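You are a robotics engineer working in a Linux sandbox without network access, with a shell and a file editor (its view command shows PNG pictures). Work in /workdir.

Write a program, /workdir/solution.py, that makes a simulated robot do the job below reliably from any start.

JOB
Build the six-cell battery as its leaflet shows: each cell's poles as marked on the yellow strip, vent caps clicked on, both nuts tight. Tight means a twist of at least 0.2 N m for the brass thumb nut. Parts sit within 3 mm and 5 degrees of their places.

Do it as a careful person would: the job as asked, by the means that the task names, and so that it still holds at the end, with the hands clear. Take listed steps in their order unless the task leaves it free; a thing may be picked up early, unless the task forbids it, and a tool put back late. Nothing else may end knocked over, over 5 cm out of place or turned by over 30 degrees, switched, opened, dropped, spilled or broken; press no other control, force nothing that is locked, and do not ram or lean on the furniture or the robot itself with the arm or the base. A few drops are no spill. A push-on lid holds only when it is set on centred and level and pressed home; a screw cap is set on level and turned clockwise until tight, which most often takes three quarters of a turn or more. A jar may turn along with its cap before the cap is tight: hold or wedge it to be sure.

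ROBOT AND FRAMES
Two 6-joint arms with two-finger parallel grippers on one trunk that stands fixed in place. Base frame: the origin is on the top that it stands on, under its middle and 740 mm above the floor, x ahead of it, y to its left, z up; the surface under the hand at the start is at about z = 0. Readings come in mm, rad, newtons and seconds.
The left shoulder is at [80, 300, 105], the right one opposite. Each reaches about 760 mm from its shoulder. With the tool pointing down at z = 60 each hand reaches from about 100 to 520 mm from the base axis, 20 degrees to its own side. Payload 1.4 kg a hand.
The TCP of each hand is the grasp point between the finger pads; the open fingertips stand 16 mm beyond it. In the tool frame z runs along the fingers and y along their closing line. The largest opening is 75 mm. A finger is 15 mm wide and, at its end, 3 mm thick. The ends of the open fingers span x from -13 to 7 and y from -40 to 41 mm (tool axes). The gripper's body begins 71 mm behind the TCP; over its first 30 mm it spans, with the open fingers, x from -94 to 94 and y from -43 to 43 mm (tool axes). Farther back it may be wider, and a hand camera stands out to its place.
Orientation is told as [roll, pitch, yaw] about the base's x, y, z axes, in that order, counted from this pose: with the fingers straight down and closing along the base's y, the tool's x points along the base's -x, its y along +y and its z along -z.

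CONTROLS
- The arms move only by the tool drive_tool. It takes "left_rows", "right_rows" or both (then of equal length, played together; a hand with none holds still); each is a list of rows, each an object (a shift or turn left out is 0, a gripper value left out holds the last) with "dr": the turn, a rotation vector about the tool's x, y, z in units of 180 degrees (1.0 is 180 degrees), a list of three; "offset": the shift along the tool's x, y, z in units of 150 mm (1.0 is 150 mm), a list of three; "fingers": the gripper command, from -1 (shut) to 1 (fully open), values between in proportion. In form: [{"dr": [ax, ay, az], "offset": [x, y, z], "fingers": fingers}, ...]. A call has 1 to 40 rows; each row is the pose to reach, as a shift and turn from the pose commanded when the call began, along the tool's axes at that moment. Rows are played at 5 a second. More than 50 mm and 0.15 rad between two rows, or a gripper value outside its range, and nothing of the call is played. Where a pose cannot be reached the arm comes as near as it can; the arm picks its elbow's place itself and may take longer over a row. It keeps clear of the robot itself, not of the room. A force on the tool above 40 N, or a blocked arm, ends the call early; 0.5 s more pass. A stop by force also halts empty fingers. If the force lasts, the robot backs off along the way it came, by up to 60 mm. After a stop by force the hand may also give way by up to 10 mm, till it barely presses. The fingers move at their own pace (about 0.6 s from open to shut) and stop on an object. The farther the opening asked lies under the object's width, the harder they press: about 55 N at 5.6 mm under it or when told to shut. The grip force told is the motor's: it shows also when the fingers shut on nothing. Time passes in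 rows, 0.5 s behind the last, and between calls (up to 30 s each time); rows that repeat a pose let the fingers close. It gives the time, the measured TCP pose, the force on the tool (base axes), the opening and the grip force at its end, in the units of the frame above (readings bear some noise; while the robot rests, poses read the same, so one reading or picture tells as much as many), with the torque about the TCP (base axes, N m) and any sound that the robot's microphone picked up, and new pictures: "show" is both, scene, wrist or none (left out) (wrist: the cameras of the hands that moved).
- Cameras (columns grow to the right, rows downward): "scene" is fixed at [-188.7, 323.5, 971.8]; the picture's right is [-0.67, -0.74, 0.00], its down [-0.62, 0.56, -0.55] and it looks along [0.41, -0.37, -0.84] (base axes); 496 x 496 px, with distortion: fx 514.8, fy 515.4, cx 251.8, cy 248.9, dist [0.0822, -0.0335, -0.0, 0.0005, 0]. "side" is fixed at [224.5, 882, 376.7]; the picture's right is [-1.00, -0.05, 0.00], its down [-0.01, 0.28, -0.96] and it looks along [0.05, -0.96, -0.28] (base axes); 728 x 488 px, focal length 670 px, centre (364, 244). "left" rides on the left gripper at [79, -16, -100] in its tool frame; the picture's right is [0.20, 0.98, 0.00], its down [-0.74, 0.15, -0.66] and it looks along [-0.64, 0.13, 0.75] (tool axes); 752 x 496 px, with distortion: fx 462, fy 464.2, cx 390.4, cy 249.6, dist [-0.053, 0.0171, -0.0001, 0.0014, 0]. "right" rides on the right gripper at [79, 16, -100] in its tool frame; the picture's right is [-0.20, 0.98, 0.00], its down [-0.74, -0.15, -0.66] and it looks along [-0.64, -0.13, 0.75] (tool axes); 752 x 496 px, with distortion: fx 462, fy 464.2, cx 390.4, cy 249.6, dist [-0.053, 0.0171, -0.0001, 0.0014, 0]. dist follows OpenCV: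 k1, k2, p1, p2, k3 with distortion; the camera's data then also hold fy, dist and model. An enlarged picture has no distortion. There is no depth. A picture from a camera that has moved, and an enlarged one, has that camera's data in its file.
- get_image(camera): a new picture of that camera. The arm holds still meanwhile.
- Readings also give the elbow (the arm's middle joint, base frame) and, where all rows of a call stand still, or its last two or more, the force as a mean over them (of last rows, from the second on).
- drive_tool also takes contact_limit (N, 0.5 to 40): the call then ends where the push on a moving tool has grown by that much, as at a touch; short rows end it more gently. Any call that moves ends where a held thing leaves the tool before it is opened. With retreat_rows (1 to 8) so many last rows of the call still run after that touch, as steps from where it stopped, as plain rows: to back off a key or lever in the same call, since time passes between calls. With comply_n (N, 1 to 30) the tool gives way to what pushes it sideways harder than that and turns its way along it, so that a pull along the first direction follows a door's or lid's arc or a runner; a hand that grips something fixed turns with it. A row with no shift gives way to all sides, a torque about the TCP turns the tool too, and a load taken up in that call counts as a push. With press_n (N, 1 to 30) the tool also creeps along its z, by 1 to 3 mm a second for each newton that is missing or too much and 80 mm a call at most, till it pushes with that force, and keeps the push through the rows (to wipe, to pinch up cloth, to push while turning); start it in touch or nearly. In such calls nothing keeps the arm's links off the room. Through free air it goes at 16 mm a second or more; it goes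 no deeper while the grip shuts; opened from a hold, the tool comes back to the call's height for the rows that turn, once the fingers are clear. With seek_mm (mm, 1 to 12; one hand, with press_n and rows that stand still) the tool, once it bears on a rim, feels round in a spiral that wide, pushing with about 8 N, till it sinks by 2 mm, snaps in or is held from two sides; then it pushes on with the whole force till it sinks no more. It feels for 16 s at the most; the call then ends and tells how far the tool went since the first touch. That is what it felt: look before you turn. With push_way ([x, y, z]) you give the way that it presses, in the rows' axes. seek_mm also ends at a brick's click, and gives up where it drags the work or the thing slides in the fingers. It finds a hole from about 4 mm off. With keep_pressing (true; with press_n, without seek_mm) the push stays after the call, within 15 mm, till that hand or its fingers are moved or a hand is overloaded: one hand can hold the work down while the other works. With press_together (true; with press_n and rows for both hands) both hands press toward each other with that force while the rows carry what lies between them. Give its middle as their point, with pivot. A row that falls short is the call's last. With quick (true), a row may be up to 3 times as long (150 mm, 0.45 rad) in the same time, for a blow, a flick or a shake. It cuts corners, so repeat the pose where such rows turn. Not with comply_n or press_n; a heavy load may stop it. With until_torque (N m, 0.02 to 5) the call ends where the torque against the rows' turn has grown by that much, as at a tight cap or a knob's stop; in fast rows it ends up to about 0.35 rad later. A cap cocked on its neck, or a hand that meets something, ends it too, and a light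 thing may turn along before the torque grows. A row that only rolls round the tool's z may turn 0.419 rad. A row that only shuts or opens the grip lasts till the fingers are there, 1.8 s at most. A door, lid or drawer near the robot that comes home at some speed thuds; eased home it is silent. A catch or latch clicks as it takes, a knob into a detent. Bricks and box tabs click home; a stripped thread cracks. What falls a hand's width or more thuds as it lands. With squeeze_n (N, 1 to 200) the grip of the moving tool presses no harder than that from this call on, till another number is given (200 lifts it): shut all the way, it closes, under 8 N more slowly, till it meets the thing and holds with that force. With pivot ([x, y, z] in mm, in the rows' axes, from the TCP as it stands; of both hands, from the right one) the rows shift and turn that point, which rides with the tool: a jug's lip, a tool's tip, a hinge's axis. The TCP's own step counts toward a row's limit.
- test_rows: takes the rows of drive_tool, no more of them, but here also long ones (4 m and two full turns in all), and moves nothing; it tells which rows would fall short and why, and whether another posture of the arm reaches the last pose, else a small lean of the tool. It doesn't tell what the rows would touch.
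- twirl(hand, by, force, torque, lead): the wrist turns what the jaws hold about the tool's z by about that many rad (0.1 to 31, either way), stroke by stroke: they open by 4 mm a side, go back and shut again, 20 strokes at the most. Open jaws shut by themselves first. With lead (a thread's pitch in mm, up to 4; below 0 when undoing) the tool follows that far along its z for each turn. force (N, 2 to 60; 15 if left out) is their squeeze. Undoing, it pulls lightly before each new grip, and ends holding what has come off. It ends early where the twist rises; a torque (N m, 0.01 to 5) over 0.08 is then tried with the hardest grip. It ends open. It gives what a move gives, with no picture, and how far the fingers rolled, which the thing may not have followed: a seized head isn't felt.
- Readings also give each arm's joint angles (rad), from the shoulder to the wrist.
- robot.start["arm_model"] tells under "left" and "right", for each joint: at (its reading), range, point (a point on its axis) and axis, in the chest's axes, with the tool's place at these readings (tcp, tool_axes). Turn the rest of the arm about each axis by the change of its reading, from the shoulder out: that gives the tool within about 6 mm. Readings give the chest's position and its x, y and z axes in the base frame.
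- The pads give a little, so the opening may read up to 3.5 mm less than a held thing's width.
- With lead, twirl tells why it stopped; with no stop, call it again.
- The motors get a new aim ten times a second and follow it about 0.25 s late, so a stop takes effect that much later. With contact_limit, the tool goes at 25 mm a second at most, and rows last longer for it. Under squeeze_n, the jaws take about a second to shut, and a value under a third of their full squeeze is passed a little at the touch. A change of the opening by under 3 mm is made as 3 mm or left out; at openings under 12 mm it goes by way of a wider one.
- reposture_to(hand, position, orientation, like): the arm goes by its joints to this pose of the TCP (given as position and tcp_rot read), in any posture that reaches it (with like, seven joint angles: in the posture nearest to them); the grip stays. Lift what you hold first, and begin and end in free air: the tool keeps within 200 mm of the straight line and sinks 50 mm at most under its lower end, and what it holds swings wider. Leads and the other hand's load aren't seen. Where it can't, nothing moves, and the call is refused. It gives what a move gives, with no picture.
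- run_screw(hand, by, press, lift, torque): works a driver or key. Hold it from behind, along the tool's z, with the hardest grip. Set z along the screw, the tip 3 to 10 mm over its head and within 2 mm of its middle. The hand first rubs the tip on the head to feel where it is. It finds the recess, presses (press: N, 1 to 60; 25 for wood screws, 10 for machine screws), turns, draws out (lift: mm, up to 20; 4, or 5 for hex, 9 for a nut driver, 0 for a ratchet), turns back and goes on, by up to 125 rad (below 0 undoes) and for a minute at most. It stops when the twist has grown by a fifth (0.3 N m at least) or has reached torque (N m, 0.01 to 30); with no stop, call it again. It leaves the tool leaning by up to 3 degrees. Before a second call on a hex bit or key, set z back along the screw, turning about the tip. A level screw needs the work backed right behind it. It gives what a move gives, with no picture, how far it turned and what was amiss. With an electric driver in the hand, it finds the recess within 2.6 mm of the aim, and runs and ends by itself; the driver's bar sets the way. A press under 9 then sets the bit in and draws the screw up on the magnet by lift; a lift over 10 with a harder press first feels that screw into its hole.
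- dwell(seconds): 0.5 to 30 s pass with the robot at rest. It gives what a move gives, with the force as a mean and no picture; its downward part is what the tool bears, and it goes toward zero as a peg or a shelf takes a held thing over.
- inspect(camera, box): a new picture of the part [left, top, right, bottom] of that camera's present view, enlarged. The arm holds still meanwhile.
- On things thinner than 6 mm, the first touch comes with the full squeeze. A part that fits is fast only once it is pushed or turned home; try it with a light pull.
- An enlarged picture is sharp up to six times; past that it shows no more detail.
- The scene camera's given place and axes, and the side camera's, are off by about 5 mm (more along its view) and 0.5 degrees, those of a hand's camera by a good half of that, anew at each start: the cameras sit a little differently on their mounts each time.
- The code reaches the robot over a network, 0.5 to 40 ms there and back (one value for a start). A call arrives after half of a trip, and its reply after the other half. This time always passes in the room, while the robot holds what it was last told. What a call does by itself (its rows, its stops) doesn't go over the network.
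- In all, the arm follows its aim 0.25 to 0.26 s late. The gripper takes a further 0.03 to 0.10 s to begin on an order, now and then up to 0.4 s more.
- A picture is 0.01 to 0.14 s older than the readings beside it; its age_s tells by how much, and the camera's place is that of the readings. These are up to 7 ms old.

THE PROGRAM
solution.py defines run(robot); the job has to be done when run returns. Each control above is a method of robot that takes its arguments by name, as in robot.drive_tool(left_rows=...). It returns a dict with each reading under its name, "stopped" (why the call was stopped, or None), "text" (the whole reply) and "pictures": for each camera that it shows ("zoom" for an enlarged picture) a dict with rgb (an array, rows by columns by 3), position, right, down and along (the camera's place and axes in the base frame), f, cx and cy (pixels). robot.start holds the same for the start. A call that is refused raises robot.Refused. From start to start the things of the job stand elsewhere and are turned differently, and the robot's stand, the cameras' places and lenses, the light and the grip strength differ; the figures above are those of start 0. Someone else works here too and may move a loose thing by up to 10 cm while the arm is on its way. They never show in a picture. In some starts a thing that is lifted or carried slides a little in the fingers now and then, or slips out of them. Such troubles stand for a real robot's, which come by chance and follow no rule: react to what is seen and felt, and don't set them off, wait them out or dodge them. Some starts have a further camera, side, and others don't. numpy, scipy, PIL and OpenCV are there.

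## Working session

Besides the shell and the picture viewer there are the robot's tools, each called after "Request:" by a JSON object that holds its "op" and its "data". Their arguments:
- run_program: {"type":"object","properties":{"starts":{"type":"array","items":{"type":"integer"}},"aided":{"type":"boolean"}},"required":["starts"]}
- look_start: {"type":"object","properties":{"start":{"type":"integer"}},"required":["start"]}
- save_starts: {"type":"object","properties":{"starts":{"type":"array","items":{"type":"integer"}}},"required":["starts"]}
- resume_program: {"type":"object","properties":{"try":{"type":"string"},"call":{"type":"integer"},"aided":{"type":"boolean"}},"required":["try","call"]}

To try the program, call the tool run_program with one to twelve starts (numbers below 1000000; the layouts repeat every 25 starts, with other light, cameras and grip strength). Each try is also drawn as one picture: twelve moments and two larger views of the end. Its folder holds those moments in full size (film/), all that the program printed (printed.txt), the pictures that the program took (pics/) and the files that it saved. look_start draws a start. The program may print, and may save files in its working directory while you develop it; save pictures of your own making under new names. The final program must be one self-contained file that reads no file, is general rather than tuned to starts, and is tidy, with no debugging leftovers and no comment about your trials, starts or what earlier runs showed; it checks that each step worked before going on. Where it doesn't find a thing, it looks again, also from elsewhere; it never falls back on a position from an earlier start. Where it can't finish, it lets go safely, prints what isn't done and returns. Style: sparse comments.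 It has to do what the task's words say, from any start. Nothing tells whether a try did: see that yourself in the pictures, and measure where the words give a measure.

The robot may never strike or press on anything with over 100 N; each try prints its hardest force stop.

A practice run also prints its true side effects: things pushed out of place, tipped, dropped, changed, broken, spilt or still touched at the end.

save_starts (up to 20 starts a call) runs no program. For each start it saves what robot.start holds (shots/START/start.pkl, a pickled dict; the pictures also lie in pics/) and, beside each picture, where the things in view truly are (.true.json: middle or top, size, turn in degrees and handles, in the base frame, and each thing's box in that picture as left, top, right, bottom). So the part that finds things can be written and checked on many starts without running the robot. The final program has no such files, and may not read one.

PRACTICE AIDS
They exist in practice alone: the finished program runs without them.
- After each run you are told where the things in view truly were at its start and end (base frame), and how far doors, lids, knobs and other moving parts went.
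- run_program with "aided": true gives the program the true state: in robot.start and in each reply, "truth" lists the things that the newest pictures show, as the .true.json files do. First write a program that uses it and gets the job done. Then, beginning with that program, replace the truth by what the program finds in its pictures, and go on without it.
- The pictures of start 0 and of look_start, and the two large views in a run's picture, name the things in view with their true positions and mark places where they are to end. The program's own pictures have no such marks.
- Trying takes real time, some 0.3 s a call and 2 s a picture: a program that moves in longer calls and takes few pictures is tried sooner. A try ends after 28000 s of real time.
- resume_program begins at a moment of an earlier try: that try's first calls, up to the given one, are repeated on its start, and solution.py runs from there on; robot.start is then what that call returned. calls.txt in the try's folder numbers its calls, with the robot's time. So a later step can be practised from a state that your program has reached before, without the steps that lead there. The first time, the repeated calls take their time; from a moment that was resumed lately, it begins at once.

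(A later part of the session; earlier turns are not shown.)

```bash
cd /workdir; cat dev/lib.py dev/ex1.py dev/e5.py dev/e6.py dev/t9.py dev/t3.py dev/t4.py dev/plot.py dev/pk.py; python3 -c "
import pickle,pprint
s=pickle.load(open('shots/0/start.pkl','rb'))
pprint.pprint(s['arm_model']['left'],width=200,compact=True)
print(s.keys())
"; cat shots/0/pics/*scene.true.json | head -c 1500
```

```text
import sys,glob,pickle,time,os
sys.path.insert(0,'/workdir/dev')
_upto=os.environ.get('UPTO','99')
for _f in sorted(glob.glob('/workdir/src/*.py')):
    if os.path.basename(_f)[:2]<=_upto: exec(compile(open(_f).read(),_f,'exec'))
from mont import mont
np.set_printoptions(precision=2,suppress=True,linewidth=170)
def ld(f): return pickle.load(open(f,'rb'))
KIND={'blue cell carrier':'carrier','wet cell':'cell','cell link':'link','vent cap':'cap','clear cover':'cover'}
def truth(tr): return [(KIND.get(t['name'],'nut'),flat(*t['centre'][:2],t['yaw']*DEG)) for t in tr]
def canvas(v): 
    im=np.clip(v.rgb[:,:,::-1],0,255).astype(np.uint8).copy(); im[v.clear==0]=im[v.clear==0]//2+np.uint8([60,0,60]); return im
def draw(im,v,fit,txt=None,k=1):
    if not hasattr(fit,'line'): return
    uv=(v.pixels(move(fit.T,fit.line.P))+.5)*k-.5
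    for p,h in zip(uv,fit.hit): cv2.circle(im,tuple(np.round(p*16).astype(int)),13,(0,255,0) if h>.5 else (255,0,255),-1,cv2.LINE_AA,4)
    cv2.putText(im,txt or '%.2f'%fit.score,tuple(uv.mean(0).astype(int)+[10,-10]),0,.5,(255,255,0),1,cv2.LINE_AA)
import pickle, time
np.set_printoptions(precision=2,suppress=True,linewidth=170)
LOG=[]
class XArm:
    def __init__(s,robot,h,start=None):
        st=start or robot.start
        s.r=robot; s.h=h; s.k=Chain(st['arm_model'][h],st['chest position']); s.last=robot.start; s.c=s.q(); s.f=1
    def q(s): return s.k.joints(s.last[s.h+'_joint angles'])
    def log(s,r,tag=''):
        s.last=r; d={k:v for k,v in r.items() if k not in('pictures','scene','left','right','side','zoom','text')}; d.update(tag=tag,c=s.c.copy(),q=s.q(),hand=s.h); LOG.append(d)
    def rows(s,Q,f=None,tag='',**kw):
        if f is not None: s.f=f
        I=inv(s.k.tool(s.c)); rows=[]
        for q in Q:
            D=nudge_of(I@s.k.tool(q)); rows.append(dict(dr=(D[3:]/np.pi).tolist(),offset=(D[:3]/150).tolist(),fingers=s.f))
        r=s.r.drive_tool(**{s.h+'_rows':rows},**kw); s.c=np.array(Q[-1]); s.log(r,tag); return r
    def go(s,q,hold=2,**kw):
        n=2
        while 1:
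            Q=s.c+(q-s.c)*np.linspace(0,1,n)[:,None]; T=s.k.tool(Q); D=np.array([nudge_of(inv(a)@b) for a,b in zip(T,T[1:])])
            if norm(D[:,:3]).max()<45 and norm(D[:,3:]).max()<.145: break
            n+=1
        Q=list(Q[1:])+[q]*hold
        for i in range(0,len(Q),40): r=s.rows(Q[i:i+40],**kw)
        return r
    def to(s,T,**kw):
        q,m=s.k.solve(T)
        if m<0: print('unreach',T[:3,3],m); return
        return s.go(q,**kw)
    def pic(s,tag,cam=None,box=None):
        cam=cam or s.h
        r=s.r.get_image(camera=cam) if box is None else s.r.inspect(camera=cam,box=box)
        p=list(r['pictures'].values())[0]; d=dict(p); d.update(tag=tag,cam=cam,read={k:v for k,v in s.last.items() if k.startswith(('left_','right_','time'))},c=s.c.copy(),q=s.q(),hand=s.h)
        pickle.dump(d,open(tag+'.pkl','wb')); return p
def TP(p,tilt=0,az=0,roll=0,side=0):
    return pose(p,spin(2,az*DEG)@spin(1,-tilt*DEG)@spin(0,side*DEG)@spin(2,roll*DEG)@DOWN)
def proj(p,P):
    C=np.c_[p['right'],p['down'],p['along']]; Q=(np.atleast_2d(P)-p['position'])@C; x=Q[:,:2]/Q[:,2:]
    d=p.get('dist',np.zeros(5)); r2=(x**2).sum(1)[:,None]; x=x*(1+d[0]*r2+d[1]*r2**2)
    return x*[p['f'],p.get('fy',p['f'])]+[p['cx'],p['cy']], Q[:,2]
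def zoom(A,tag,cam,p,P,size):
    u,z=proj(p,P); r=size/2*p['f']/z[0]; h,w=p['rgb'].shape[:2]; a=w/h
    r=min(r,h/2-1); x=np.clip(u[0,0],r*a,w-r*a); y=np.clip(u[0,1],r,h-r)
    return A.pic(tag,cam,[int(x-r*a),int(y-r),int(x+r*a),int(y+r)])
def run(robot):
    S=robot.start['pictures']; tr=robot.start['truth']; pickle.dump(tr,open('truth.pkl','wb'))
    A={h:XArm(robot,h) for h in('left','right')}
    def tiles(tag,p):
        h,w=p['rgb'].shape[:2]; G=np.mgrid[-40:680:20,-760:520:20].reshape(2,-1).T; u,z=proj(p,np.c_[G,0*G[:,0]]); ok=(u>0).all(1)&(u<[w,h]).all(1); u=u[ok]
        size=min(w,w*p['f']/np.median(z[ok])*.85); lo=u.min(0); hi=u.max(0); n=np.ceil((hi-lo-size)/(size*.85)).astype(int)+1; k=0
        for x in np.linspace(lo[0],hi[0]-size,n[0]):
            for y in np.linspace(lo[1],hi[1]-size,n[1]):
                if (((u>[x,y])&(u<[x+size,y+size])).all(1)).sum()>15: A['left'].pic(f'{tag}{k:02d}','scene',[int(max(x,0)),int(max(y,0)),int(x+size),int(y+size)]); k+=1
    for h,a in A.items():
        T=a.k.tool(a.c); T[2,3]+=25; q,m=a.k.solve(T); q=np.clip(q,a.k.low+.03,a.k.high-.03); a.go(q,hold=0)
        q=a.c.copy(); q[1:]=[-.1,1.45,1.3,0,q[5]]; a.go(q,hold=0); a.go(np.array([0,-.9,2.1,1.3,0,0]),f=0)
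        a.pic('fin_'+h); A['left'].last=a.last; 
    p=A['left'].pic('sceneA','scene'); A['left'].pic('sideA','side'); tiles('tA',p)
    a=A['left']; a.go(np.array([1.3,-.3,1.5,1.3,0,0])); a=A['right']; a.go(np.array([.5,-.3,1.5,1.3,0,0])); A['left'].last=a.last
    p=A['left'].pic('sceneB','scene'); A['left'].pic('sideB','side'); tiles('tB',p)
def run(robot):
    A={h:XArm(robot,h) for h in('left','right')}; out={}
    def rd(a):
        x=a.last; h=a.h; r=x[h+'_tcp_rot']; return a.k.solve(pose(x[h+'_position'],spin(2,r[2])@spin(1,r[1])@spin(0,r[0])@DOWN))[0]
    for h,a in A.items():
        T=a.k.tool(a.c); T[2,3]+=25; q,m=a.k.solve(T); q=np.clip(q,a.k.low+.03,a.k.high-.03); a.go(q,hold=0)
        q=a.c.copy(); q[1:]=[-.1,1.45,1.3,0,q[5]]; a.go(q,hold=0)
        L=out[h]=[]
        for q0 in([0,-.1,1.45,1.3,0,0],[0,.35,1.05,1.25,.2,.5]):
            a.go(np.array(q0),f=0); L.append((a.c.copy(),rd(a),a.last[h+'_wrist_force']))
            for st,n,rows in((0,2,1),(.004,14,1),(-.004,22,1),(0,2,1),(.002,30,1),(-.012,8,2),(.012,8,1),(0,2,1)):
                for i in range(n):
                    a.rows([a.c+st]*rows); L.append((a.c.copy(),rd(a),a.last[h+'_wrist_force']))
    pickle.dump(out,open('stairs.pkl','wb'))
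from lib import *
ims=[]; maps=[]
def floorpic(W):
    F=W.floor; F.survey(); im=np.full(F.votes.shape+(3,),128,np.uint8); im[F.votes>0]=(150,200,230); im[F.votes<0]=(60,60,60); im[F.apart<0]=(0,0,160); im[(~F.searched)&(F.votes>0)]=(150,200,150)
    im=cv2.resize(im,None,fx=3,fy=3,interpolation=0); px=lambda P:(((P[...,:2]-F.ORIGIN)/10+.5)*3)[...,::-1].astype(np.int32)
    cv2.rectangle(im,tuple(px(np.array([-90,F.lo[1]]))),tuple(px(F.hi)),(255,0,0))
    for t in W.shown(): cv2.polylines(im,[cv2.convexHull(px(move(t.where(),corners(np.r_[t.shape.lo,t.shape.hi]))))],True,dict(cell=(0,0,255),cap=(0,255,255),link=(0,120,255),nut=(255,0,255)).get(t.kind,(255,255,255)))
    return im[::-1,::-1].copy()
if __name__=='__main__':
  for st in map(int,sys.argv[1:]):
    d=f'/workdir/runs/008_start{st}/'; tr=truth(ld(d+'truth.pkl')); s0=ld(f'/workdir/shots/{st}/start.pkl'); B=Belief(); W=World(B); A=[Arm(B,s0,h) for h in('left','right')]; wood=None; t0=time.time(); eye=None
    for ph in 'AB':
        for fn in [d+f'scene{ph}.pkl']+sorted(glob.glob(d+f't{ph}*.pkl')):
            p=ld(fn); v=View(p,wood,True)
            if eye is None: eye=Frame(B,v.given,spread((5,5,9),.5)); wood=v.wood
            for a in A:
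                a.read(p['read']); P,r=a.balls(a.q,37); v.hide_balls(move(inv(eye.T),P[0]),r+10)
            v.hide_balls(move(inv(eye.T),POLE_BALLS[:,:3]),POLE_BALLS[:,3]+5)
            good,gone=W.see(v,eye.guess,30)
            for t in gone: print('   gone',t.kind,t.T[:2,3],fn[-8:]); W.forget(t)
            new=W.find(v,eye.guess,[k for k in COUNT if (COUNT[k]>1 or not W.all(k))]); W.map(v,eye.T)
            for c in W.all('carrier'):
                if c.fit: W.read_strip(v,eye.T,c)
            for t in new:
                m=[norm(T[:2,3]-t.T[:2,3]) for k,T in tr if k==t.kind]
                if t.kind in('cell','carrier','cover') and min(m)>20: print('   FALSE',t.kind,t.T[:2,3],t.fit.score,fn[-8:])
                if t.kind in('nut','leaflet'): print('   ',t.kind,t.T[:2,3],'%.2f'%t.fit.score,end='')
    E=[]
    for k,T in tr:
        m=[t for t in W.all(k) if norm(T[:2,3]-t.T[:2,3])<20]
        if not m: print('\n   missed',k,T[:2,3],end='')
        else: E.append([*(m[0].T-T)[:2,3],0 if k=='cap' else wrap((yaw_of(m[0].T)-yaw_of(T))*(1 if k=='cell' else 2))/DEG/(1 if k=='cell' else 2)])
    E=np.array(E); print('\n',st,{k:len(W.all(k)) for k in COUNT},'err',E.mean(0),E.std(0),'strip %.0f'%W.strip,W.marks.round(),'%.1fs'%(time.time()-t0)); maps.append(floorpic(W))
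  mont(maps,3,'m1.png',1)
from lib import *
ims=[]; old=ld('mounts.pkl')
for st in range(12):
  for h,side in(('left',1),('right',-1)):
    M=camera_mount(side); B=Belief(); m=Frame(B,M,spread(2.6,.25)); out=[]
    s=ld(f'/workdir/shots/{st}/start.pkl'); d=ld(f'/workdir/runs/008_start{st}/fin_{h}.pkl')
    for shot,w in((s['pictures'][h],s[h+'_grip_width']),(d,d['read'][h+'_grip_width'])):
        m.restart(M,spread(2.6,.25))
        v=View(shot,None); v.clear[412:]=0; g=m.guess().inv(); bl=spread(.1,.05); f=Fit(v,finger_shape(w),g.T,B.cov(g)+bl); B.learn(g,f.shift,f.info,bl); out+=[f.score,*(m.T-M)[:3,3]]
        if st in(1,5,11): im=canvas(v); draw(im,v,f); ims.append(im)
    print(st,h,np.array(out),(old[st,h]-M)[:3,3])
mont(ims,4,'m1.png',.6)
from lib import *
old=ld('mounts.pkl'); R={}; ims=[]
def hand_mask(v,M,w):
    v.clear[415:]=0
    for side in(-1,1):
        for P in FINGER_PIECES: v.hide(move(inv(M),(P+(0,w/2,0))*(1,side,1)),3)
for st in(0,10):
    d=f'/workdir/runs/007_start{st}/'; tr=truth(ld(d+'truth.pkl')); s0=ld(f'/workdir/shots/{st}/start.pkl')
    for rep in range(2):
      if rep==0:
        B=Belief(); F=[Frame(B,T,spread([.3,.3,.02],[.02,.02,.3])) for k,T in tr]; cam=Frame(B,np.eye(4),spread(1,1))
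      for h in('left','right'):
        K=Chain(s0['arm_model'][h],s0['chest position']); M=old[st,h]; wood=None; R[st,h]=[]
        for fn in sorted(glob.glob(d+h+'[0-9]*.pkl')):
            p=ld(fn); v=View(p,wood); wood=v.wood; hand_mask(v,M,p['read'][h+'_grip_width']); cam.restart(K.tool(p['q']),spread(6,2.5)); im=canvas(v); sc=[]
            for i,(k,T) in enumerate(tr):
                g=(cam.guess()@M).inv()@F[i].guess(); bl=spread(.1,.1); I=inv(cam.T@M)
                if norm(move(g.T,SHAPES[k].middle))>(520 if k!='carrier' else 900): continue
                f=Fit(v,SHAPES[k],g.T,B.cov(g)+bl,[(SHAPES[a],I@b) for j,(a,b) in enumerate(tr) if j!=i]); draw(im,v,f)
                if f.score>.45 and f.count>25: B.learn(g,f.shift,f.info,bl); sc.append(f.score)
                elif k=='carrier': break
            if rep:
                R[st,h].append((fn,p['q'],p['c'],cam.T.copy(),B.cov(cam.guess()),sc,[f.T for f in F]))
                if len(ims)<9 and len(R[st,h])%6==0: ims.append(im)
                if st==0 and h=='left': e=nudge_of(inv(K.tool(p['q']))@cam.T); print(fn[-11:-4],p['q'],e[:3],e[3:]/DEG,len(sc),'%.2f'%np.mean(sc or [0]))
pickle.dump(R,open('armerr.pkl','wb')); mont(ims,3,'m1.png',.8)
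import cv2,numpy as np
def plot(series,w=480,h=260,title='',xy=False,ylim=None):
    im=np.full((h,w,3),255,np.uint8); S=[(np.array(s[0],float),np.array(s[1],float)) if xy else (np.arange(len(s),dtype=float),np.array(s,float)) for s in series]
    X=np.concatenate([s[0] for s in S]); Yv=np.concatenate([s[1] for s in S]); x0,x1=X.min(),X.max()+1e-9; y0,y1=ylim or (Yv.min(),Yv.max()+1e-9)
    f=lambda x,y:np.c_[10+(x-x0)/(x1-x0)*(w-20),h-10-(y-y0)/(y1-y0)*(h-30)].astype(np.int32)
    z=f(np.array([x0,x1]),np.zeros(2)); cv2.line(im,tuple(z[0]),tuple(z[1]),(200,200,200))
    for (x,y),c in zip(S,[(0,0,220),(0,150,0),(220,0,0),(0,140,200),(180,0,180),(0,0,0),(150,150,0)]*3):
        p=f(x,y); cv2.polylines(im,[p],False,c,1,cv2.LINE_AA)
        for q in p: cv2.circle(im,tuple(q),1,c,-1)
    cv2.putText(im,'%s y %.1f..%.1f'%(title,y0,y1),(5,14),0,.45,(0,0,0),1,cv2.LINE_AA); cv2.rectangle(im,(0,0),(w-1,h-1),(0,0,0)); return im
import sys,pickle,glob,cv2
sys.path.insert(0,'/workdir/dev')
from mont import mont
ims=[]
for f in sys.argv[4:]:
    im=pickle.load(open(f,'rb'))['rgb'][:,:,::-1].copy(); cv2.putText(im,f.split('/')[-1][:-4],(5,20),0,.7,(255,255,255),2); ims.append(im)
mont(ims,int(sys.argv[2]),sys.argv[1],float(sys.argv[3]))
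{'at': [0.00977, 0.44139, 0.0, 1.31371, 1.39871, 1.55753, 0.01431],
 'axis': [[0.0, 0.0, -1.0], [0.0098, 1.0, 0.0], [0.0, 0.0, 0.0], [0.0098, 1.0, 0.0], [0.0098, 1.0, 0.0], [0.9999, -0.0098, -0.0123], [0.0124, 0.0131, 0.9998]],
 'point': [[60.0, 300.0, -40.9], [80.0, 299.8, 0.0], [80.0, 299.8, 0.0], [192.8, 298.7, 238.7], [444.6, 296.2, 252.8], [483.2, 295.9, 178.3], [443.3, 295.8, 143.5]],
 'range': [[-2.58309, 3.01942], [-1.53589, 2.05949], [0.0, 0.0], [0.03491, 3.05433], [-1.53589, 1.53589], [0.03491, 3.10669], [-2.05949, 2.05949]],
 'slides': [False, False, False, False, False, False, False],
 'tcp': [397.6, 293.9, 13.1],
 'tool_axes': [[-0.9999, -0.0045, 0.0125], [-0.0047, 0.9999, -0.0131], [-0.0124, -0.0131, -0.9998]]}
dict_keys(['stopped', 'text', 'time_s', 'left_position', 'left_tcp_rot', 'left_wrist_force', 'left_wrist_torque', 'left_grip_width', 'left_grip_force', 'left_joint angles', 'left_elbow', 'right_position', 'right_tcp_rot', 'right_wrist_force', 'right_wrist_torque', 'right_grip_width', 'right_grip_force', 'right_joint angles', 'right_elbow', 'chest position', 'chest axes', 'pictures', 'arm_model'])
{"time_s": 0.0, "things": [{"name": "blue cell carrier", "centre": [319.0, -90.0, 72.0], "size": [312.0, 80.0, 143.0], "yaw": 93.0, "tilt": 0, "foot_top_z": [0.0, 143.0], "box": [168, 158, 292, 290]}, {"name": "wet cell", "centre": [367.0, 122.0, 53.0], "size": [32.0, 52.0, 105.0], "yaw": -175.0, "tilt": 0, "foot_top_z": [0.0, 105.0], "box": [121, 243, 157, 289]}, {"name": "wet cell", "centre": [129.0, 196.0, 53.0], "size": [32.0, 52.0, 105.0], "yaw": 57.0, "tilt": 0, "foot_top_z": [0.0, 105.0], "box": [170, 350, 195, 396]}, {"name": "wet cell", "centre": [242.0, 135.0, 53.0], "size": [32.0, 52.0, 105.0], "yaw": -40.0, "tilt": 0, "foot_top_z": [0.0, 105.0],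 "box": [154, 293, 187, 328]}, {"name": "wet cell", "centre": [269.0, 217.0, 53.0], "size": [32.0, 52.0, 105.0], "yaw": 35.0, "tilt": 0, "foot_top_z": [0.0, 105.0], "box": [112, 304, 145, 351]}, {"name": "wet cell", "centre": [416.0, 308.0, 53.0], "size": [32.0, 52.0, 105.0], "yaw": -20.0, "tilt": 0, "foot_top_z": [0.0, 105.0], "box": [38, 288, 55, 305]}, {"name": "wet cell", "centre": [482.0, 232.0, 53.0], "size": [32.0, 52.0, 105.0], "yaw": 43.0, "tilt": 0, "foot_top_z": [0.0, 105.0]}, {"name": "cell link", "centre": [535.0, -393.0, 12.0], "size": [58.0, 14.0, 23.0], "yaw": -148.0, "tilt": 0, "foot_top_z": [0.0, 23.0], "box": [255, 115, 276, 126]}, {"name": "cell link", "centre": [227.0, -106.0, 12.0], "size": [58.0, 14.0, 23.0], "yaw": -152.0, "tilt": 0, "foot_top_z": [0.0, 23.0], "box": [253, 249, 279, 264]}, {"name": "
```

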